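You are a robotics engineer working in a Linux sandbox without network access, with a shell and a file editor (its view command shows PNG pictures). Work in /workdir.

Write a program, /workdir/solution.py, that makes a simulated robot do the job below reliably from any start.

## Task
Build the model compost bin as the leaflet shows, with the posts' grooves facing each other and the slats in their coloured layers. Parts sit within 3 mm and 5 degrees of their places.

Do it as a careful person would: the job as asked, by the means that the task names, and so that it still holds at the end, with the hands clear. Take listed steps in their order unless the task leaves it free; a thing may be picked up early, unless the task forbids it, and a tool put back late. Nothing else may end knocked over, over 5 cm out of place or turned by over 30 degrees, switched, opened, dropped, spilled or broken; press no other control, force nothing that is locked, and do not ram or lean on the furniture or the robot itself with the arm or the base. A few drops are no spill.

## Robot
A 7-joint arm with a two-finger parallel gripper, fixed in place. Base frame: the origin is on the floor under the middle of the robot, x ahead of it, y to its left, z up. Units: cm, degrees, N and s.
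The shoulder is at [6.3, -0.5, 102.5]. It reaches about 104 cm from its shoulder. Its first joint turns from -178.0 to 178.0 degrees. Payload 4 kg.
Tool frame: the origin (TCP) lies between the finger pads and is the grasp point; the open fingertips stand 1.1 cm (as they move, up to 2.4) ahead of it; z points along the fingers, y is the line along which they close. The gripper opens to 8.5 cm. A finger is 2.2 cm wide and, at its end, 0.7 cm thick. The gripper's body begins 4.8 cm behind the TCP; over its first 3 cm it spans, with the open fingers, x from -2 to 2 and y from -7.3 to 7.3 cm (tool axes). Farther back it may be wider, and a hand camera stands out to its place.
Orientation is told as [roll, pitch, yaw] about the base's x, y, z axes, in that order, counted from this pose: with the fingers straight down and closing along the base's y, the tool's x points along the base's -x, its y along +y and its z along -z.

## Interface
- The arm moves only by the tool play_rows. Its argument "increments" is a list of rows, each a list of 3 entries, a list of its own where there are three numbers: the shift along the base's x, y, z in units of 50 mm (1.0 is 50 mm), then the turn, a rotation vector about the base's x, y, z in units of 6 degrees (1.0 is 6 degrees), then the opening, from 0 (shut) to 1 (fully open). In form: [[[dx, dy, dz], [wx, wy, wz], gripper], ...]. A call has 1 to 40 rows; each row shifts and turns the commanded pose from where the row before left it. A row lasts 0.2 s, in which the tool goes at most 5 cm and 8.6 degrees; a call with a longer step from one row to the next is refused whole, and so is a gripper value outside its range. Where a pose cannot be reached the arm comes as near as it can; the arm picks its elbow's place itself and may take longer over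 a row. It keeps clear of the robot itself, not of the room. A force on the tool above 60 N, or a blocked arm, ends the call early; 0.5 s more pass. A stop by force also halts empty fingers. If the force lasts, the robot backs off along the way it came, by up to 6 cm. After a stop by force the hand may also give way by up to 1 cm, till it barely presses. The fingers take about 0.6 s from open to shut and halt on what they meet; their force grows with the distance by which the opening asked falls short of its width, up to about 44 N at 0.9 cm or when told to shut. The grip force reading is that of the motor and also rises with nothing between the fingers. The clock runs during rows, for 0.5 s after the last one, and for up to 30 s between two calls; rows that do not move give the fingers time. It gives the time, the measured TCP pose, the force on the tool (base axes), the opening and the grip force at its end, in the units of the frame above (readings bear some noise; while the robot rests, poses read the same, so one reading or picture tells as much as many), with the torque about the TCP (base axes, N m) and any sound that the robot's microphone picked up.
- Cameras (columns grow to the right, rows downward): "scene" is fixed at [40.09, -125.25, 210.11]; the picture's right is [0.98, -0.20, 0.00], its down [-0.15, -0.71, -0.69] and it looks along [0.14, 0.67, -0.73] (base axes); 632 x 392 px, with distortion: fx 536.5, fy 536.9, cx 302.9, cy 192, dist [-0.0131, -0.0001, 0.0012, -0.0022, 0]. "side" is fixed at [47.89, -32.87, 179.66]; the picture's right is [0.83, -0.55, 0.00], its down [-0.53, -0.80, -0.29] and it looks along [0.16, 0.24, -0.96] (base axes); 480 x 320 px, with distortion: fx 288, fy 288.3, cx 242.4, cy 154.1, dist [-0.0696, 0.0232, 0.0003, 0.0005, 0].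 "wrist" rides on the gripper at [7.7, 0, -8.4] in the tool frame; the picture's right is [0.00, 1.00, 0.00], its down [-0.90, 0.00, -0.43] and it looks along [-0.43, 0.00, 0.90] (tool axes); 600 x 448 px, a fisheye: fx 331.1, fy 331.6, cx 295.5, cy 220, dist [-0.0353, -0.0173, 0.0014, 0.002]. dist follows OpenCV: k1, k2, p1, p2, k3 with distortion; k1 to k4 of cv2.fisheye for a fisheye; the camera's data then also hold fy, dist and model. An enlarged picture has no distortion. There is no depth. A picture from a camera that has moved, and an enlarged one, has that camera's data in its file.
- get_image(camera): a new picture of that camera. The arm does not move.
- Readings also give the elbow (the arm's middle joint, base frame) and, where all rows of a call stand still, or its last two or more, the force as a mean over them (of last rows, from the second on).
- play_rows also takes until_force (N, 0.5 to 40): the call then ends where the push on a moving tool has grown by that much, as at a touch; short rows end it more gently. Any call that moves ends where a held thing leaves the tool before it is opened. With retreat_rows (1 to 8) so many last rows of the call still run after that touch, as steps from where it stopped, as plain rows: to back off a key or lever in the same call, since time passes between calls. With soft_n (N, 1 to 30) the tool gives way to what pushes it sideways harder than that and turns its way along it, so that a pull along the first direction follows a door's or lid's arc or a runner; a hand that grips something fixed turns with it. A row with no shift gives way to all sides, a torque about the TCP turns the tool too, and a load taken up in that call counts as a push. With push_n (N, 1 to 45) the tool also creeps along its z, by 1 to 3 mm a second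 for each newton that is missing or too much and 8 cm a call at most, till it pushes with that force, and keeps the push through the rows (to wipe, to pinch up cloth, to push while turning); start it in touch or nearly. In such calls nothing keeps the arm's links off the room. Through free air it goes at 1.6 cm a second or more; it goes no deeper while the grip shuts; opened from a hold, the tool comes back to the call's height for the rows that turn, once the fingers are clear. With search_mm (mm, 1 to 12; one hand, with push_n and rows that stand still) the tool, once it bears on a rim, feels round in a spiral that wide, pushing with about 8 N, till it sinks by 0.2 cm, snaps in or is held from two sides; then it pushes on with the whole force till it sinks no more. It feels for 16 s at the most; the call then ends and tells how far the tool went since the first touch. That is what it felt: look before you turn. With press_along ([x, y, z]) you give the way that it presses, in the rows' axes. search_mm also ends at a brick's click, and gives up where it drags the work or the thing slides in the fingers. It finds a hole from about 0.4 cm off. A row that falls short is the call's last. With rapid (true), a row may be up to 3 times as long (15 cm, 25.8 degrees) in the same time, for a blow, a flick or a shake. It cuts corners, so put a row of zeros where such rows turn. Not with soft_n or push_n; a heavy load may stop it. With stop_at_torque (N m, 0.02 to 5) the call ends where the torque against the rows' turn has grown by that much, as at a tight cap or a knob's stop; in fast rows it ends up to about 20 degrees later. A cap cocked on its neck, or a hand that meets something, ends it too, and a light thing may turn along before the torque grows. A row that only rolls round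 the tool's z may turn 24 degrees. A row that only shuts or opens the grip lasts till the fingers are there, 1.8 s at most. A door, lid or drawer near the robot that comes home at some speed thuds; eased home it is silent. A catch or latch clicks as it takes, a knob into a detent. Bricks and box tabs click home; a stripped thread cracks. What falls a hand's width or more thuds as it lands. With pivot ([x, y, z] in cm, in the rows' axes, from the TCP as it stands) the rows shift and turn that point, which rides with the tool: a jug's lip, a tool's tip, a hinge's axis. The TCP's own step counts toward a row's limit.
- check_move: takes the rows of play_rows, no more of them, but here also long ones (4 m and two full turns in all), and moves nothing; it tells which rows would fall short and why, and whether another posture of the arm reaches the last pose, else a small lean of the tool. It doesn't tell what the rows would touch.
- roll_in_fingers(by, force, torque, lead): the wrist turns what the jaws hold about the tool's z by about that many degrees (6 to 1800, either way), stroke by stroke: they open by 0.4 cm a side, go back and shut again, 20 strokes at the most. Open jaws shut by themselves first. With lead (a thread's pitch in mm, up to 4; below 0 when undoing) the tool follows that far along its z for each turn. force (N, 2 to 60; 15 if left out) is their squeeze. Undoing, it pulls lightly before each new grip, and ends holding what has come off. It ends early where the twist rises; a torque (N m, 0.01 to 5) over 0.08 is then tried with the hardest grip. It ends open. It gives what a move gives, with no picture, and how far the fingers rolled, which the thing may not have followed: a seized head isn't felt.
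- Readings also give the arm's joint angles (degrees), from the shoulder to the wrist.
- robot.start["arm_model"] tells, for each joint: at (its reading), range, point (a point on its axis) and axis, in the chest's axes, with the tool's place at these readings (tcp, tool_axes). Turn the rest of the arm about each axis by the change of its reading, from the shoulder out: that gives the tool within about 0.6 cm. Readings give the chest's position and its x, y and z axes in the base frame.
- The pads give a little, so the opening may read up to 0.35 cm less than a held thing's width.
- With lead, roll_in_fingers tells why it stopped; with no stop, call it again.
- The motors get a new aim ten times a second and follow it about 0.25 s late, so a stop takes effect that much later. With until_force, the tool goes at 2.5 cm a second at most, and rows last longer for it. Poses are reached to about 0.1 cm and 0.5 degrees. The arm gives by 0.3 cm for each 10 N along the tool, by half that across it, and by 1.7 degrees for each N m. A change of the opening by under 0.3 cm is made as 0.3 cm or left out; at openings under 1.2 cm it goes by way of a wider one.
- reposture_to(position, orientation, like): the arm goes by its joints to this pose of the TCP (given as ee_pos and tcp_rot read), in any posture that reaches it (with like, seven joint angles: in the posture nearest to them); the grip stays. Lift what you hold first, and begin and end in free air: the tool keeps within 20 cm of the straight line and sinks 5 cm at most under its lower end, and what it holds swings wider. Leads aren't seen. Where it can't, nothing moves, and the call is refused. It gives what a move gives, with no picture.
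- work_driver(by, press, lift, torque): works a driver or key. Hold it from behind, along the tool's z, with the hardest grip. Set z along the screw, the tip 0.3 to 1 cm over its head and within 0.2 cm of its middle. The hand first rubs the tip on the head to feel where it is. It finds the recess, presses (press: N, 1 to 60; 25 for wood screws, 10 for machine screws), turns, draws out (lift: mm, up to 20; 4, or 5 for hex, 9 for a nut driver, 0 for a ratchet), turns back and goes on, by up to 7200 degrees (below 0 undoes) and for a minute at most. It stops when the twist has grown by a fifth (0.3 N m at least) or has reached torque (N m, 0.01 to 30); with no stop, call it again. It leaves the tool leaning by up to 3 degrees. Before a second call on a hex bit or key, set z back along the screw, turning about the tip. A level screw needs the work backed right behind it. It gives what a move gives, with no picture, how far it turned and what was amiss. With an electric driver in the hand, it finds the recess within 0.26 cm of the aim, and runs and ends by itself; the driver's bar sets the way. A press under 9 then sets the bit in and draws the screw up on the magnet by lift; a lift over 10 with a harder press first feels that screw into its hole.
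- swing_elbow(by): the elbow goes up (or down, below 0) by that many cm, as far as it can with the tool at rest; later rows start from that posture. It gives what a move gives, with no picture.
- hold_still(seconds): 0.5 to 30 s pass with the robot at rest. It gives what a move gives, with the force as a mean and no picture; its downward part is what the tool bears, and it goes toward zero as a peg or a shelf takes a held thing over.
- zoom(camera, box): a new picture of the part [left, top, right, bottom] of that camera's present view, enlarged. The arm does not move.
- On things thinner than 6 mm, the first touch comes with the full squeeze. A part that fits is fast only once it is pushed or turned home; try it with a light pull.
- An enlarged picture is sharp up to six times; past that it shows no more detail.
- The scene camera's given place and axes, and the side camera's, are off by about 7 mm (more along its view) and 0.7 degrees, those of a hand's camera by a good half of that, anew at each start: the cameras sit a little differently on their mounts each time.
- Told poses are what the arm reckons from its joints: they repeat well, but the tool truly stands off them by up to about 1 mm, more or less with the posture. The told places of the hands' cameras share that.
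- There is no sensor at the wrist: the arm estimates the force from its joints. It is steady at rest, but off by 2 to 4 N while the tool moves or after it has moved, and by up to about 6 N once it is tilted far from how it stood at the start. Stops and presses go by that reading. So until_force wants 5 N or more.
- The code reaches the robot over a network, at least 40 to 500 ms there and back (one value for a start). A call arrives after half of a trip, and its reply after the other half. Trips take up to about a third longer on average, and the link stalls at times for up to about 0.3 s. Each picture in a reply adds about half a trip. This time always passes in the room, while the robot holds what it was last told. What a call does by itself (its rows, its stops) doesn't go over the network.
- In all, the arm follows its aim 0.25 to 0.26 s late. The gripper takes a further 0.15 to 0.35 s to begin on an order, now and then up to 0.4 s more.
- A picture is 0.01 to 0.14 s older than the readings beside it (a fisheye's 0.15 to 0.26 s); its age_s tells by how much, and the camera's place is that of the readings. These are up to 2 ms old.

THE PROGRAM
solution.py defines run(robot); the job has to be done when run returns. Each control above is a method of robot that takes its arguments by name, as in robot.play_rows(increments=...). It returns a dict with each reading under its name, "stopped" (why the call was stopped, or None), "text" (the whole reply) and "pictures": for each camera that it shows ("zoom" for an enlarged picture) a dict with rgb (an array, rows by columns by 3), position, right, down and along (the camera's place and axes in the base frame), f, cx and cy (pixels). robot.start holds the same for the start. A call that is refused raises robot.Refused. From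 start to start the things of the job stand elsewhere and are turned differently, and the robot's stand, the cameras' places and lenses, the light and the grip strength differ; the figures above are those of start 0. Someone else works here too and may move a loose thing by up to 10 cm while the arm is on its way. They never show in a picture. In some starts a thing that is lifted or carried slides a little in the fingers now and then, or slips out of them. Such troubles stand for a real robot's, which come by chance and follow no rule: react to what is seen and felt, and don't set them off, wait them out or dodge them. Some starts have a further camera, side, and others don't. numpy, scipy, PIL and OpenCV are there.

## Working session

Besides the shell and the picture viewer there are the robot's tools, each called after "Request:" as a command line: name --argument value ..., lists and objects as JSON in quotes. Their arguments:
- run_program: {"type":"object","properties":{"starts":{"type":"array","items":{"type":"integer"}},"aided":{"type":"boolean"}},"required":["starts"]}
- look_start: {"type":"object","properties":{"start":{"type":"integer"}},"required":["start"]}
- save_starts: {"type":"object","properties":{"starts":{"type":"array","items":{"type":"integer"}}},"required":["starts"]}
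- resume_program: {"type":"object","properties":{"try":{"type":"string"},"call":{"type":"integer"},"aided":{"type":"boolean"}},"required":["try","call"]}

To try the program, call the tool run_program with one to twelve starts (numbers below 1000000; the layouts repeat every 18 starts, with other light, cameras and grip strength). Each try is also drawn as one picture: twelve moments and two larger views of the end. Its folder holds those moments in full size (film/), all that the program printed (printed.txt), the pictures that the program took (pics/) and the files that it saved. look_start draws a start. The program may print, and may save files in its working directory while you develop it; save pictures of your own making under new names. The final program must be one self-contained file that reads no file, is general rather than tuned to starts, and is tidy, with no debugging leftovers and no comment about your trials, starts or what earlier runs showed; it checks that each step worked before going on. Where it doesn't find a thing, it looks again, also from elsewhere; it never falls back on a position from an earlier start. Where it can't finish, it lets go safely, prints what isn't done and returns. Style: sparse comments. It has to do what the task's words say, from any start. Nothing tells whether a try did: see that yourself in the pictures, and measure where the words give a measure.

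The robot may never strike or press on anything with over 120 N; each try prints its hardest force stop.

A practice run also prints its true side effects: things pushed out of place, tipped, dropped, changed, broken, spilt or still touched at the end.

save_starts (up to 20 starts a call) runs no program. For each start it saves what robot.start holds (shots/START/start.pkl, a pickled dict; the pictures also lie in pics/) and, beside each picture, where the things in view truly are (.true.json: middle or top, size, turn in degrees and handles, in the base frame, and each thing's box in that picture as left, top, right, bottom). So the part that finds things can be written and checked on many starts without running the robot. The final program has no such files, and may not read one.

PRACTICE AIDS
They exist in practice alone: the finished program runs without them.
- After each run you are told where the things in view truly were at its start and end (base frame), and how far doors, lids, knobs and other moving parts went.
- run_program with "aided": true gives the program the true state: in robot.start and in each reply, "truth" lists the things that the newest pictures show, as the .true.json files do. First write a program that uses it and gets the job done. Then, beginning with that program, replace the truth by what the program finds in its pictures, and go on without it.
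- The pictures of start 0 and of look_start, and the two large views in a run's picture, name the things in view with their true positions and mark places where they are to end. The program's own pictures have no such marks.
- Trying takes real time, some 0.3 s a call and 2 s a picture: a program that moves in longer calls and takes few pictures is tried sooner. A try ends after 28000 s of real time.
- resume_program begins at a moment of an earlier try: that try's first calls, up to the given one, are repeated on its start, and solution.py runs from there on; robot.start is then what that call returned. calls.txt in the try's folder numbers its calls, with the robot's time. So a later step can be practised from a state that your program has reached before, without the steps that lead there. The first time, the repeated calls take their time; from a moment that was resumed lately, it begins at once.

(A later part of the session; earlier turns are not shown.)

```bash
cd /workdir; ls runs | tail -15; cat runs/021_start66/log.txt | cut -c1-220 | head -120; ls runs/021_start66
```

```text
020_start49
020_start52
020_start53
021_start57
021_start58
021_start59
021_start60
021_start61
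021_start62
021_start63
021_start64
021_start66
021_start67
021_start70
021_start71
   elbow [ 14.2  41.   31.5  65.5  -4.9  75.3 -80.3]
   elbow [  -2.2   42.9   33.1   59.5  -24.1   81.5 -121. ]
calibration 7 (array([ 0.01, -0.2 , -0.12,  0.02, -0.28, -0.11]), array([ 63.02, -16.54,  76.22]), np.float64(3.2988048318155436), 0.014452531834516497)
  (refit rack share 0.92) [61.11 13.4  75.22] -2.9
      colour 1.00 [61.2 13.4]
  (refit tray share 0.69) [ 60.1  -44.59  75.22] -0.9
      colour 1.00 [ 60.4 -44.2]
        colour lid 0.92 edges 0.90
        colour lid 0.92 edges 0.90
        colour lid 0.92 edges 0.90
        colour lid 0.92 edges 0.90
        colour lid 0.92 edges 0.90
  (refit lid share 0.90) [ 60.   -52.19  75.62] 87.9
      colour 0.84 [ 60.  -52.2]
        colour tube 0.53 edges 0.88
        colour tube 0.53 edges 0.88
  (refit tube share 0.76) [ 57.28 -33.04  74.44] 4.7
      colour 0.48 [ 57.2 -33. ]
        colour post 0.73 edges 0.20
        colour post 0.77 edges 0.31
        colour post 0.76 edges 0.30
        colour post 0.70 edges 0.23
        colour post 0.68 edges 0.27
  (refit post share 0.31) [ 68.16 -34.25  74.42] -30.5
      colour 0.45 [ 68.4 -33.6]
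        colour post 0.72 edges 0.32
        colour post 0.88 edges 0.78
        colour post 0.88 edges 0.78
        colour post 0.88 edges 0.78
        colour post 0.88 edges 0.72
  (refit post share 0.78) [ 48.49 -32.92  74.39] -0.8
      colour 0.43 [ 47.6 -32.8]
        colour post 0.68 edges 0.31
        colour post 0.85 edges 0.72
        colour post 0.85 edges 0.71
        colour post 0.85 edges 0.72
        colour post 0.85 edges 0.61
  (refit post share 0.72) [ 48.38 -39.75  74.41] -90.7
      colour 0.42 [ 47.4 -39.8]
        colour post 0.80 edges 0.37
        colour post 0.89 edges 0.90
        colour post 0.89 edges 0.90
        colour post 0.89 edges 0.90
        colour post 0.89 edges 0.70
  (refit post share 0.90) [ 48.31 -46.51  74.44] 179.2
      colour 0.42 [ 47.2 -46.6]
        colour post 0.61 edges 0.37
        colour post 0.73 edges 0.38
        colour post 0.72 edges 0.36
        colour post 0.72 edges 0.35
        colour post 0.70 edges 0.36
  (refit post share 0.38) [ 47.49 -53.42  74.37] 96.4
      colour 0.37 [ 46.8 -53.4]
        colour post 0.89 edges 0.22
        colour post 0.89 edges 0.30
        colour post 0.88 edges 0.28
        colour post 0.89 edges 0.23
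        colour post 0.93 edges 0.35
  (refit post share 0.35) [ 50.25 -41.74  74.41] 64.2
      colour 0.36 [ 51.  -42.2]
        colour holder 0.94 edges 0.20
        colour holder 0.97 edges 0.90
  (refit holder share 0.90) [ 68.79 -33.23  75.22] -0.0
      colour 0.45 [ 68.4 -33.6]
        colour holder 0.77 edges 0.33
        colour holder 0.77 edges 0.27
  (refit holder share 0.33) [ 46.85 -53.32  75.19] 0.0
      colour 0.37 [ 46.8 -53.4]
        colour holder 0.93 edges 0.24
        colour holder 0.95 edges 0.20
  (refit holder share 0.24) [ 51.05 -42.23  75.21] -0.0
      colour 0.36 [ 51.  -42.2]
        colour brown slat 0.93 edges 0.55
        colour brown slat 0.93 edges 0.55
        colour brown slat 0.93 edges 0.55
        colour brown slat 0.93 edges 0.55
        colour brown slat 0.93 edges 0.55
  (refit brown slat share 0.55) [73.18  4.97 74.42] 87.1
      colour 0.80 [73.  5.]
        colour brown slat 0.93 edges 0.57
        colour brown slat 0.93 edges 0.57
        colour brown slat 0.93 edges 0.57
        colour brown slat 0.93 edges 0.57
        colour brown slat 0.93 edges 0.57
  (refit brown slat share 0.57) [48.23  6.21 74.39] 87.2
      colour 0.77 [48.4  6.2]
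        colour brown slat 0.95 edges 0.56
        colour brown slat 0.95 edges 0.56
        colour brown slat 0.95 edges 0.56
        colour brown slat 0.95 edges 0.56
        colour brown slat 0.95 edges 0.56
  (refit brown slat share 0.56) [53.24  5.96 74.41] 87.2
      colour 0.71 [53.4  6. ]
        colour brown slat 0.94 edges 0.56
        colour brown slat 0.94 edges 0.56
        colour brown slat 0.94 edges 0.56
        colour brown slat 0.94 edges 0.56
        colour brown slat 0.94 edges 0.56
  (refit brown slat share 0.56) [68.22  5.2  74.41] 87.1
      colour 0.68 [68.2  5.4]
        colour brown slat 0.53 edges 0.55
        colour brown slat 0.32 edges 0.72
        colour brown slat 0.32 edges 0.73
        colour brown slat 0.32 edges 0.72
        colour brown slat 0.32 edges 0.72
  (refit brown slat share 0.47) [49.54 21.62 74.43] 87.3
      colour 0.33 [49.8 22. ]
        colour green slat 0.91 edges 0.49
        colour green slat 0.91 edges 0.49
        colour green slat 0.91 edges 0.49
        colour green slat 0.91 edges 0.49
        colour green slat 0.91 edges 0.49
  (refit green slat share 0.49) [63.22  5.45 74.45] 87.1
      colour 0.69 [63.2  5.4]
        colour green slat 0.91 edges 0.51
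        colour green slat 0.91 edges 0.51
        colour green slat 0.91 edges 0.51
        colour green slat 0.91 edges 0.51
        colour green slat 0.91 edges 0.51
  (refit green slat share 0.51) [64.   21.11 74.43] 87.1
calls.txt
dbg.pkl
f001.jpg
f002.jpg
f003.jpg
f004.jpg
f005.jpg
f006.jpg
f007.jpg
f008.jpg
f009.jpg
f010.jpg
f011.jpg
f012.jpg
f013.jpg
f014.jpg
f015.jpg
f016.jpg
f017.jpg
f018.jpg
f019.jpg
f020.jpg
f021.jpg
f022.jpg
f023.jpg
f024.jpg
f025.jpg
f026.jpg
f027.jpg
f028.jpg
f029.jpg
f030.jpg
f031.jpg
f032.jpg
f033.jpg
f034.jpg
f035.jpg
f036.jpg
f037.jpg
f038.jpg
f039.jpg
f040.jpg
f041.jpg
f042.jpg
f043.jpg
f044.jpg
f045.jpg
f046.jpg
f047.jpg
f048.jpg
f049.jpg
f050.jpg
f051.jpg
f052.jpg
f053.jpg
f054.jpg
f055.jpg
f056.jpg
f057.jpg
f058.jpg
f059.jpg
f060.jpg
f061.jpg
f062.jpg
f063.jpg
f064.jpg
f065.jpg
f066.jpg
f067.jpg
f068.jpg
f069.jpg
f070.jpg
f071.jpg
f072.jpg
f073.jpg
f074.jpg
f075.jpg
f076.jpg
f077.jpg
f078.jpg
f079.jpg
f080.jpg
f081.jpg
f082.jpg
f083.jpg
f084.jpg
f085.jpg
f086.jpg
f087.jpg
f088.jpg
film
film.png
log.txt
pics
printed.txt
solution.py
```

```bash
cd /workdir; wc -l src/*.py; cat src/f_scene.py
```

```text
   289 src/a_geom.py
   193 src/b_vision.py
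   159 src/c_detect.py
   162 src/d_arm.py
   229 src/e_plan.py
   516 src/f_scene.py
   476 src/g_job.py
   184 src/z_dbg.py
  2208 total


# ---------------------------------------------------------------- looking at the table

# Spreads of a guessed pose, along and about three axes.
RESTING = np.array([0.6, 0.6, 0.06, 0.3, 0.3, 6.0])
FITTED = np.array([0.6, 0.6, 0.15, 0.6, 0.6, 6.0])
IN_GROOVES = np.array([0.02, 0.3, 0.3, 0.3, 2.0, 1.0])
FREE = np.array([1.0, 1.0, 1.0, 10.0, 10.0, 10.0])
IN_HAND = np.array([0.5, 0.04, 0.5, 0.5, 5.0, 0.5])
FLAT = ('base', 'rack', 'tray')
TABLE_TOP = block((20, 130), (-100, 100), (60, TABLE))
KIT = {('lid', None): 1, ('tube', None): 1, ('post', None): 4, **{('slat', c): 4 for c in COLOURS}, ('thermometer', None): 1}
RECESSES = {'post': 'socket', 'tube': 'hole', 'slat': 'slot'}
MARKS = {
    'post': np.array(rectangle(1.4, 1.4, POST_H) + rectangle(0.7, 0.7, POST_H)),
    'tube': ring(1.25, TUBE_H, 8)[:, 0],
    'slat': strokes(rectangle(6.6, 0.4, SLAT_H), 1.5)[:, 0],
    'lid': np.r_[ring(2.3, LID_H + COLLAR_H, 12)[:, 0], strokes(rectangle(8.8, 8.8, LID_H), 6)[:, 0]],
    'thermometer': np.r_[ring(DIAL_R, DIAL_H / 2, 8)[:, 0], np.outer([-2, -4, -6, -7], UP)],
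    'socket': strokes(rectangle(1.5, 1.5, 0), 1.0)[:, 0],
    'hole': ring(1.4, 0, 12)[:, 0],
    'slot': strokes(rectangle(6.6, 0.5, 0), 1.5)[:, 0],
}


def marks(part):
    """The points of a part that a picture must show to measure it."""
    whole = part.kind in RECESSES and not part.upright or part.kind not in MARKS
    return part.skin[::5] if whole else carry(part.T, MARKS[part.kind])


def over(part, points, margin=0.0):
    """Whether points lie above a flat part."""
    return (np.abs(carry(inv(part.T), points)[..., :2]) < part.shape.solids[0][1][:2] + margin).all(-1)


def along(axis):
    return rz(bearing(axis)) @ ry(slant(axis))


class Scene:
    """The robot's knowledge of the table, and the means to look at it."""

    def __init__(self, robot):
        self.robot, self.arm = robot, Arm(robot)
        self.mount, self.calibrated = np.zeros(6), False
        self.lens = View(robot.get_image(camera='wrist')['pictures']['wrist'], self.mount)
        keep_shot(robot.last['pictures']['wrist'], self)  #DBG
        self.camera = inv(self.arm.tool) @ self.lens.told
        self.base, self.fixtures, self.loose, self.built, self.homes = None, [], [], {}, []
        self.held = self.grip = self.white = None
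        self.lost, self.unsure = {}, True

    def parts(self):
        return [p for p in [self.base, *self.fixtures, *self.loose, *self.built.values()] if p and p is not self.held]

    def flats(self):
        return [p for p in self.parts() if p.kind in FLAT]

    def screens(self, *without):
        return [s for p in self.parts() if p not in without for s in p.solids(0.03 if p.kind in FLAT else 0.08)]

    def back(self):
        """Where the leaflet may begin, behind the boards."""
        return max([p.skin[:, 0].max() for p in self.fixtures], default=82.0) + 3

    def front(self):
        """How near to the robot the table is sure to come."""
        return max(p.skin[:, 0].min() for p in self.fixtures if p.kind in FLAT) - 4

    def world(self, *without):
        """Everything the hand must avoid."""
        solids = [TABLE_TOP] + placed(pose([self.back(), 0, TABLE], ry(-48)), [block((0, 40), (-45, 40), (-20, 0))])
        return Solids(solids + [s for p in self.parts() if p not in without
                                for s in p.solids(0.25 if p.kind in ('post', 'tube', 'holder') and p.upright else 0.0)])

    def floor(self, point):
        flats = [p for p in self.parts() if (p.kind in FLAT or p.kind == 'lid') and over(p, point)]
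        return max([p.T[2, 3] + (LID_H if p.kind == 'lid' else 0) for p in flats], default=TABLE)

    def hazard(self, points):
        """How bad it is if the held part falls here: near the table's edge, off the boards, or into the bin."""
        boards = np.concatenate([p.skin for p in self.flats()])
        outside = np.maximum(boards.min(0) + [11, 5, 0] - points, points - boards.max(0) + 4)[..., :2].max(-1).clip(0)
        return (outside / 3) ** 2 + 4 * over(self.base, points, -3.5) * bool(self.held and self.held.kind == 'slat')

    def lose(self, part):
        """Takes a part off the map, to be looked for round its last pose."""
        self.loose = [p for p in self.loose if p is not part]
        self.built = {key: p for key, p in self.built.items() if p is not part}
        self.lost[part.name], part.hints = part, [part.T] + part.hints[:2]

    def load(self):
        return carry(self.grip, self.held.shape.skin) if self.held else np.zeros((0, 3))

    def body(self):
        return np.r_[hand_skin(self.arm.width), self.load()]

    def travel(self, goal):
        start, body, world = self.arm.tool, self.body(), self.world()
        way = start, goal, body, world, min(1.5, 0.8 * min(world.gap(carry(T, body)) for T in (start, goal)))
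        ceiling = max([p.skin[:, 2].max() + 2.5 for p in self.parts()] + [TABLE + 18])
        path = hop(*way) or self.held and low_route(*way, self.load(), self.hazard) or high_route(*way, ceiling)
        if not path:
            raise Trouble('no clear way for the arm')
        note_path(self, path)  #DBG
        pace = 3.0 if self.held else 4.5
        if len(path) > 3:
            self.arm.move(*path[:-1], pace=pace)
            self.arm.raise_elbow()
            path = path[-1:]
        self.arm.move(*path, pace=3.0)

    def in_the_way(self, tool, with_load=True):
        load = placed(tool @ self.grip, self.held.shape.solids, 0.08) if self.held and with_load else []
        return placed(tool, hand_solids(self.arm.width), 0.1 if with_load else 0.0) + load

    def lens_at(self, tool):
        self.lens.told = tool @ self.camera
        return self.lens.remount(self.mount)

    def picture(self, points=None, margin=0.8, with_load=True):
        """A picture of the hand camera, enlarged round the points if there are any."""
        if points is None:
            shot = self.robot.get_image(camera='wrist')['pictures']['wrist']
        else:
            lens = self.lens_at(self.arm.tool)
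            uv = np.clip(lens.project(points), 0, lens.size)
            half = np.clip(np.ptp(uv, axis=0).max() / 2 + margin * lens.scale(points).max(), 50, lens.size.min() / 2 - 1)
            centre = np.clip((uv.min(0) + uv.max(0)) / 2, half, lens.size - half)
            box = [int(x) for x in np.r_[centre - half, centre + half]]
            shot = self.robot.zoom(camera='wrist', box=box)['pictures']['zoom']
        keep_shot(shot, self)  #DBG
        return View(shot, self.mount, self.in_the_way(self.arm.tool, with_load), self.white)

    def facing(self, point, axes, distance, side=0.0):
        """The tool pose that has the point in the middle of the free part of the picture."""
        return pose(point - axes @ (self.camera[:3, 3] + [-0.19 * distance, side, 0.98 * distance]), axes)

    def views_of(self, points, stances, margin=0.8):
        """Enlarged pictures from stances given as heading (from the robot's), lean, side step and distance."""
        centre, world, views = points.mean(0), self.world(), []
        for heading, lean, side, distance in stances:
            for change, more in itertools.product((0, 10, -10, 20, -20, 30), (0, -3, 3, -6, 7)):
                turn = bearing(centre - SHOULDER) + heading
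                T = self.facing(centre, attitude(turn, lean + change * np.cos(np.radians(heading))), distance + more, side)
                if strain(T) < 2 and world.gap(carry(T, self.body())) > 2.5:
                    self.travel(T)
                    views.append(self.picture(points, margin))
                    break
        if not views:
            raise Trouble('no place to look from')
        return views

    def vantage(self, tool, landmarks, skip=0):
        """A pose near `tool`, turned like it, from which the landmarks are in plain view."""
        points = np.concatenate([marks(p) for p in landmarks]) + 0.12 * UP
        ahead, body, world = unit(tool[:3, 0] * [1, 1, 0]), self.body(), self.world()
        axes, screens = np.stack([ahead, np.cross(UP, ahead), UP]), self.screens(*landmarks)
        steps = itertools.product((0, -4, 4, -8, -13), (0, 3.5, -3.5, 7, -7, 12, -12, 18, -18), (2.5, 5, 8, 11, 15, 20))
        found = []
        for step in sorted(steps, key=norm):
            if len(found) > skip and norm(step) / 40 > sorted(f[0] for f in found)[skip]:
                break
            T = shifted(tool, np.array(step) @ axes)
            if strain(T) > 3.5:
                continue
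            lens = self.lens_at(T)
            hidden = ~lens.covers(lens.project(points), 12) | Solids(screens + self.in_the_way(T)).hide(lens.eye, points)
            cost = norm(step) / 40 + 2.5 * hidden.mean() + (max(0, slant(lens.eye - points.mean(0)) - 20) / 40) ** 2
            if self.held:
                cost += step[2] / 40 + self.hazard(carry(T, self.load().mean(0))) / 20
            if world.gap(carry(T, body)) > 1.8:
                found.append((cost, T))
        if len(found) <= skip:
            raise Trouble('no place to look from')
        return sorted(found, key=lambda f: f[0])[skip][1]

    def judge(self, part, views, found, others):
        """Edges confirm a part only as far as its colour is there too."""
        T, share = found
        if part.material not in ALIKE or part in self.built.values():
            return T, share
        colour = colour_share(views, part.material, part.shape, T, others)
        log('        colour %s %.2f edges %.2f' % (part.name, colour, share))  #DBG
        return T, share * min(1.0, 0.1 + colour / 0.7)

    def refit(self, part, views, span=0.6, turns=(0,), sigma=RESTING, twins=yaws(1)):
        """Best pose of a part near its believed one, and how well the pictures confirm it."""
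        others = self.screens(part, *(self.flats() if part.kind in RECESSES.values() else ()))
        frame = pose(marks(part).mean(0), rz(bearing(part.T[:3, 0])))
        if part.kind in FLAT or part.kind in RECESSES.values():
            sigma = sigma * [1, 1, 0, 0, 0, 1]
        guesses = [frame @ turned(rz(a)) @ inv(frame) @ part.T @ S for a in turns for S in twins]
        step = max(0.05, span / 12)
        guesses = [part.T] + scan(views, part.shape, guesses, span, step, others, min(4, len(guesses)))
        fits = [fit(views, part.shape, T, sigma, others, 2.5 * step, pose(marks(Part(part.kind, T)).mean(0), frame[:3, :3]))
                for T in guesses]
        T, share = max((self.judge(part, views, f, others) for f in fits), key=lambda f: f[1])
        show('refit ' + part.name, views, part.shape, part.T, T, others, share)  #DBG
        return T, share

    def measure(self, part, fitted=False):
        """Updates a part from an enlarged picture; returns how far it was off, or None if it is not there."""
        views = [self.picture(marks(part), 1.2)]
        built = part in self.built.values()
        twins = yaws(4 if part.kind == 'post' and part.upright and not built else 1)
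        sigma = RESTING if not (fitted or built) else IN_GROOVES if part.kind == 'slat' else FITTED
        T, share = self.refit(part, views, 0.6, (0,), sigma, twins)
        if share < 0.7:
            wider = self.refit(part, views, 1.5, range(-12, 13, 3), sigma, twins)
            T, share = wider if wider[1] > share + 0.15 else (T, share)
        # A post that is upside down, or has risen in its socket, still matches in good part.
        if share < (0.5 if part.kind != 'post' else 0.8 if fitted else 0.65 if built else 0.5):
            return None
        shift, turn = difference(part.T, T)
        part.T = T
        return norm(shift) + norm(turn) / 10

    def inspect(self, tool, landmarks, fitted=False):
        """Measures the landmarks from near a tool pose, if need be from a second place."""
        for skip in (0, 6):
            self.travel(self.vantage(tool, landmarks, skip))
            changes = [self.measure(p, fitted) for p in landmarks]
            if None not in changes:
                return max(changes)
        part = landmarks[changes.index(None)]
        self.unsure |= part not in self.loose
        if part.kind in TWINS:
            self.lose(part)
        raise Trouble('the %s is not where it was' % part.name)

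    def measure_grip(self):
        """Finds how the held part sits between the fingers."""
        part, tool = self.held, self.arm.tool
        T, lens = tool @ self.grip, self.lens_at(tool)
        lens.hand = self.in_the_way(tool, False)
        points = carry(T, lens.visible(part.shape, T, ()).mean(1))
        views = [self.picture(points, 0.5, False)]
        pads = tool @ pose([0, 0, fingertip(self.arm.width) - 1.0])
        sigma = IN_HAND * ([1, 1, 1, 6, 1, 6] if self.arm.width > 2.7 or part.kind == 'thermometer' else 1)
        best = fit_held(views, part.shape, T, sigma, pads)
        keep_grip(part, T, sigma, pads, best[0], self)  #DBG
        show('grip ' + part.name, views, part.shape, T, best[0], (), best[1], pads)  #DBG
        if best[1] < 0.45:
            raise Trouble('cannot see how the %s is held' % part.name)
        self.grip = inv(tool) @ best[0]


# ---------------------------------------------------------------- finding the parts

ALL_ROUND = [(0, 45, 0, 24), (0, 20, 13, 23), (0, -8, 0, 24), (0, 20, -13, 23)]
WIDE_ROUND = [(0, 12, 0, 36), (0, 26, 12, 34), (0, 26, -12, 34), (0, -4, 0, 34)]
BOARD_TOP = TABLE + BOARD_H


class Finder(Scene):
    def __init__(self, robot):
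        super().__init__(robot)
        self.asides = itertools.cycle((0.0, 5.0, -5.0))

    def missing(self, kind, colour=None):
        return KIT[kind, colour] - sum((p.kind, p.colour) == (kind, colour) for p in self.parts())

    def refresh(self):
        """Looks for lost parts where they were last, and failing that over the whole table."""
        if self.lost or self.unsure:
            self.arm.set_opening(FULL_OPENING)
        for part in list(self.lost.values()):
            self.unsure = self.unsure or not self.examine(part, part.middle)
        for _ in range(2):
            if self.unsure:
                self.survey(next(self.asides))
                self.unsure = any(self.missing(*k) > 0 for k in KIT)
        self.lost, self.unsure = {}, False

    def survey(self, aside):
        views = self.overview(aside)
        (self.check_base if self.calibrated else self.find_base)(views)
        spots = [p.T for p in self.fixtures if p.kind in FLAT]
        if len(spots) < 2:
            wood = sum(plan_view(views, t, [BOARD_TOP]) for t in ('wood', 'lid', 'post') + COLOURS).clip(0, 1)
            found = peaks(wood, (15, 15.2), range(-45, 45, 3), 2, 0.4)
            spots = sorted((raised(T, self.base.T[2, 3] - BASE_H + BOARD_H) for T, _ in found), key=lambda T: -T[1, 3])
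        for T in spots:
            views += self.views_of(carry(T, rectangle(17, 17, 0)), [
                (0, 12, 0, 42), (0, 26, 9 + aside, 40), (0, 26, -9 + aside, 40), (0, -4, 0, 40)], 1.0)
        self.fixtures = [p for p in self.fixtures if p.kind not in FLAT] + [
            p for kind, T in zip(('rack', 'tray'), spots) for p in self.confirm(kind, [(T, 1)], 0, views, 1, None, range(-4, 5), 2.0, 0.25)]
        if len(self.flats()) < 3:
            raise Trouble('the rack and the tray are not both in view')
        self.find_standing(views)
        for kind, colour in KIT:
            for _ in range(self.missing(kind, colour)):
                part = Part(kind, np.eye(4), colour)
                if not self.search(self.lost.get(part.name, part), views):
                    break
        show_all(self, views)  #DBG

    def overview(self, aside):
        views = []
        for x, y, heading in ((62, 20, 8), (64, -10, -4), (60, -38, -14)):
            axes = attitude(heading, 10)
            T = lifted(pose([x - aside, y + aside, TABLE + 50] - axes @ self.camera[:3, 3], axes), 0)
            if not self.base and not views:
                self.arm.move(raised(self.arm.tool, max(0, TABLE + 34 - self.arm.tool[2, 3])))
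                self.arm.reposture(T)
            self.travel(T)
            views.append(self.picture())
        self.white = table_white(views)
        for v in views:
            v.white = self.white
        return views

    def base_by_colour(self, views):
        zone = over(self.base, GROUND, 13.0) if self.calibrated else True
        spots = peaks(plan_view(views, 'base', [TABLE + BASE_H]) * zone, (10, 10), range(0, 90, 3), 1, 0.15)
        if not spots:
            raise Trouble('the base is not in view')
        return raised(spots[0][0], TABLE + BASE_H)

    def find_base(self, views):
        """Finds the base, and on it how the hand's camera truly sits."""
        self.base = Part('base', self.base_by_colour(views))
        close = self.views_of(carry(self.base.T, rectangle(10, 10, 0)), [
            (0, 24, 0, 33), (0, 8, 9, 32), (75, 15, 0, 32), (135, -3, 0, 31), (0, 8, -9, 32), (-75, 15, 0, 32),
            (-135, -3, 0, 31)], 1.5)
        result = calibrate(close, self.base.T, self.mount)
        log('calibration', len(close), result and (result[0], result[1][:3, 3], bearing(result[1][:3, 0]), result[2]))  #DBG
        if result is None or result[2] > 0.04:
            raise Trouble('the base did not show well enough to calibrate the camera')
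        self.mount, self.base.T, self.calibrated = result[0], result[1], True
        for v in views:
            v.remount(self.mount)

    def check_base(self, views):
        """Follows the base, with what is built on it, if it has been moved."""
        before = self.base.T
        for again in (False, True):
            if again:
                self.move_base(nearest(self.base_by_colour(views) @ yaws(4), before))
            close = self.views_of(carry(self.base.T, rectangle(10, 10, 0)), [(0, 24, 0, 36), (0, 8, 10, 35), (0, 8, -10, 35)], 3.0)
            views += close
            for span, turns in ((0.6, (0,)), (3.0, range(-8, 9, 2))):
                T, share = self.refit(self.base, close, span, turns)
                if share > (0.35 if norm(difference(before, T)[0]) < 0.3 else 0.55):
                    return self.move_base(T)
        self.move_base(before)
        raise Trouble('the base is not in view')

    def move_base(self, T):
        for part in self.built.values():
            part.T = T @ inv(self.base.T) @ part.T
        self.base.T = T

    def confirm(self, kind, spots, height, views, count, colour=None, turns=(0,), span=0.9, least=0.5):
        """The best-fitting parts of a kind at the spots found by colour."""
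        found = []
        for T, score in spots:
            part = Part(kind, raised(T, height), colour)
            near = [v for v in views if v.covers(v.project(part.middle))]
            if near and (kind in FLAT or all(norm(part.middle - p.middle) > 1.5 for p in self.parts())):
                part.T, share = self.refit(part, sorted(near, key=lambda v: -v.scale(part.middle))[:4], span, turns)
                log('      colour %.2f' % score, T[:2, 3])  #DBG
                if share > least:
                    found.append((share + score / 2, part))
        best = []
        for _, part in sorted(found, key=lambda f: -f[0]):
            if len(best) < count and all(norm(part.middle - p.middle) > 2.0 for p in best):
                best.append(part)
        return best

    def find_standing(self, views):
        """Finds the parts that stand on the boards, and remembers the recesses that hold them."""
        boards, foot = [p for p in self.fixtures if p.kind in FLAT], BOARD_TOP - SLOT_DEPTH
        zone = np.any([over(p, GROUND, 1.0) for p in boards], 0)

        def wanted(kind, colour=None):
            return self.missing(kind, colour) * (Part(kind, None, colour).name not in self.lost)

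        def standing(material, heights, half, turns, count):
            return peaks(plan_view(views, material, BOARD_TOP + np.array(heights)) * zone, half, turns, count + 1, 0.15)

        if self.missing('lid'):
            for T, score in peaks(plan_view(views, 'lid', [BOARD_TOP + LID_FOOT + LID_H]), (8.7, 8.7), range(0, 90, 3), 1, 0.4):
                self.loose += self.confirm('lid', [(T, score)], self.floor(T[:3, 3]) + LID_FOOT, views, 1, None, range(-3, 4))
        if wanted('tube'):
            self.loose += self.confirm('tube', standing('tube', (2, 5, 8, 11), (0.9, 0.9), [0], 1), foot, views, 1)
        if wanted('post'):
            spots = standing('post', (2, 5, 8), (1.1, 1.1), [0], 5)
            self.loose += self.confirm('post', spots, foot, views, wanted('post'), None, range(0, 360, 6))
            spots = [s for s in spots if all(norm((s[0][:3, 3] - p.middle)[:2]) > 3 for p in self.loose)]
            self.fixtures += self.confirm('holder', spots, BOARD_TOP, views, 3 - len(self.fixtures))
        for colour in COLOURS:
            if wanted('slat', colour):
                spots = standing(colour, [2.2], (6.35, 0.4), range(0, 180, 3), 4)
                self.loose += self.confirm('slat', spots, foot, views, wanted('slat', colour), colour, range(-2, 3), least=0.4)
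        for part, board in itertools.product(self.loose, boards):
            if (part.kind in RECESSES and part.upright and over(board, part.middle) and part.T[2, 3] < foot + SLOT_DEPTH / 2
                    and all(norm(p.T[:2, 3] - part.T[:2, 3]) > 2 for p in self.recesses())):
                self.homes.append((RECESSES[part.kind], board.kind, inv(board.T) @ raised(part.T, SLOT_DEPTH)))

    def recesses(self):
        return [Part(kind, board.T @ T) for kind, on, T in self.homes for board in self.fixtures if board.kind == on]

    def spots(self, part, plan, count, contrast):
        """The places that stand out in a map, with those first where the part is likely to be."""
        if part.name in self.lost:
            likely = norm((GROUND - part.middle)[..., :2], axis=-1) < 15
        else:
            likely = np.any([over(p, GROUND, 4.0) for p in self.fixtures if p.kind == ('rack' if part.colour else 'tray')], 0)
        zone = np.any([over(p, GROUND, 25.0 if part.name in self.lost else 5.0) for p in self.flats()], 0)
        found = peaks(plan * zone * (GROUND[..., 0] < self.back()) * np.where(likely, 1.0, 0.3), (1.6, 1.6), [0], count, 0.01, contrast)
        log('spots', part.name, [(T[:2, 3], round(s, 3)) for T, s in found])  #DBG
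        return [T[:3, 3] for T, _ in found]

    def search(self, part, views):
        """Examines the places where the pictures show something unknown in the part's colour."""
        if part.kind == 'thermometer':
            return self.search_thermometer(part, views, 5)
        known = [s for p in self.parts() if p.material in ALIKE[part.material] for s in p.solids(0.2)]
        plan = sum(plan_view(views, part.material, [TABLE + h], known) for h in (0.8, 2.2, 3.6))
        places = self.spots(part, plan, 4, 0.3) + [part.middle] * (part.name in self.lost)
        return any(self.examine(part, place) for place in places)

    def search_thermometer(self, part, views, count):
        """Steel has no colour of its own: it shows by edges that no known thing accounts for."""
        plates = [p for p in self.parts() if p.kind in FLAT + ('lid',)]
        outlines = np.concatenate([carry(raised(p.T, -depth), p.shape.lines) for p in plates + self.recesses()
                                   for depth in np.arange(0, {'base': BASE_H, 'lid': 0}.get(p.kind, BOARD_H) + 0.3, 0.45)])
        known = [s for p in self.parts() if p not in plates for s in p.solids(0.3)]
        cues = {v: strange_edges(v, outlines) for v in views if v.fisheye is None}
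        plan = np.max([plan_view(cues, cues.get, [TABLE + h], known) for h in (1.2, 2.6, 4.0)], 0)
        if ('lid',) in self.built:
            lid = self.built['lid',]
            plan = np.where(over(lid, GROUND), plan_view(cues, cues.get, [lid.T[2, 3] + 2.4]), plan)
        return any(self.locate_thermometer(part, place) for place in self.spots(part, plan, count, 0.3))

    def keep(self, part, T, share):
        """Puts a part on the map if the pictures confirm it and it rests on something."""
        solid = skin(part.shape.solids[:1 if part.kind == 'thermometer' else None], 0.4)
        gap = Solids(self.screens() + [TABLE_TOP]).gap(carry(T, solid))
        log('   keep', part.name, '%.2f gap %.2f' % (share, gap), carry(T, part.shape.middle), T[:3, 0], T[:3, 2], true_place(self, part, T))  #DBG
        if share < 0.5 or not (-1.7 if part.kind != 'thermometer' else -0.5) < gap < 0.4:
            return False
        part.T = T
        self.loose.append(part)
        self.lost.pop(part.name, None)
        return True

    def examine(self, part, place):
        """Looks from four sides for a part that lies any way up near a place."""
        if part.kind == 'thermometer':
            around = np.array([*place[:2], self.floor(place)]) + ring(14, 0, 8)[:, 0]
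            return (self.locate_thermometer(part, part.T[:3, 3])
                    or self.search_thermometer(part, self.views_of(around, WIDE_ROUND, 0), 2))
        things = [p for p in self.parts() if p.kind not in FLAT + ('lid',)]
        alike, screens = ([s for p in things if (p.material in ALIKE[part.material]) == same for s in p.solids(0.15)]
                          for same in (True, False))
        for reach in (11.0, 9.0):
            centre = np.array([*place[:2], self.floor(place) + max(1.5, part.shape.middle[2])])
            views = self.views_of(centre + ring(reach, 0, 8)[:, 0], ALL_ROUND, 0)
            votes = [evidence(v, part.material, alike, screens) for v in views]
            found = lump(views, votes, centre, self.world())
            note_lump(self, part, views, votes, centre, found)  #DBG
            if found is None:
                return False
            place, axes = found
            if norm((place - centre)[:2]) < 4:
                break
        return self.keep(part, *self.pose_of(part, views, votes, place, axes[0 if part.kind == 'lid' else 2]))

    def pose_of(self, part, views, votes, middle, axis):
        """Pose of a part from its rough middle and axis. Its top is up, or else away from where its foot came down."""
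        shape, others = part.shape, self.screens()

        def wedged(T):
            """By how much a slat would sit deeper in a board than a slot allows at its lean."""
            points = carry(T, shape.skin)
            depth = max((p.T[2, 3] - points[over(p, points, -0.4), 2]).max(initial=0) for p in self.flats())
            return max(0.0, depth * abs(T[2, 1]) - 0.25) if part.kind == 'slat' else 0.0

        upwards = axis[2] if abs(axis[2]) > 0.5 else axis @ (middle - [*part.T[:2, 3], middle[2]] + part.T[:3, 2])
        frame = pose(middle, along(axis if upwards > 0 else -axis))
        period, posture = {'slat': (180, ry(-90)), 'tube': (1, rz(0))}.get(part.kind, (90, rz(0)))
        guesses = [frame @ turned(rz(a) @ posture) @ pose(-shape.middle) for a in range(0, period, 30)]
        covers = sorted((cover_best(views, votes, shape, T, self.floor(middle), wedged) for T in guesses), key=lambda c: -c[1])
        twins = POST_TURNS if part.kind == 'post' else yaws(1)
        guesses = [T @ S for T, score in covers[:3] if score >= covers[0][1] - 0.3 * abs(covers[0][1]) for S in twins]
        T, share = max((self.judge(part, views, fit(views, shape, T, FREE, others, 0.4), others) for T in guesses + part.hints),
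                       key=lambda f: f[1] - wedged(f[0]))
        if part.kind == 'slat' and abs(T[2, 1]) > 0.97:
            middle = carry(T, shape.middle)
            flat = shifted(resting(shape, rz(bearing(T[:3, 0])) @ rx(90)), [*middle[:2], self.floor(middle)])
            flat, flat_share = self.judge(part, views, fit(views, shape, flat, RESTING, others), others)
            if flat_share > share - 0.3 + abs(carry(flat, shape.middle) - middle)[2] / 2:
                T, share = flat, flat_share
        show('examine ' + part.name, views, shape, covers[0][0], T, others, share, always=True)  #DBG
        return T @ FLIP[part.kind] if part.kind == 'slat' and T[2, 2] < 0 else T, share

    def locate_thermometer(self, part, place):
        """Finds the thermometer, lying or standing on its dial, from the place of its head."""
        head, world, others = np.array([*place[:2], self.floor(place) + DIAL_R]), self.world(), self.screens()
        views = self.views_of(head + ring(7.0, 0, 8)[:, 0], [(0, 22, 0, 25), (65, 0, 0, 25), (-65, 0, 0, 25)], 0)
        guesses = [raised(p.T, HOLDER_H) for p in self.fixtures if p.kind == 'holder' and norm(p.T[:2, 3] - head[:2]) < 4]
        for floor in {self.floor(head + d) for d in ring(1.5, 0, 8)[:, 0]}:
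            guesses.append(pose([*head[:2], floor + DIAL_H], rx(180)))
            for heading, tilt in itertools.product(range(0, 360, 8), (14.5, 7, 0, -7, -13, 22)):
                T = pose([*head[:2], floor + DIAL_R + 0.1], rz(heading) @ ry(90 - tilt)) @ pose(-DIAL_H / 2 * UP)
                if -0.6 < world.gap(carry(T, np.outer([-3, -4, -5, -6, -7], UP))) < (0.9 if tilt else 9):
                    guesses.append(T)
        guesses = scan(views, part.shape, guesses, 2.6, 0.2, others, 6) + part.hints
        T, share = max((fit(views, part.shape, T, FREE, others, 0.4) for T in guesses), key=lambda f: f[1])
        show('thermometer', views, part.shape, guesses[0], T, others, share)  #DBG
        return norm(T[:2, 3] - head[:2]) < 5 and self.keep(part, pose(T[:3, 3], along(T[:3, 2])), share)
```

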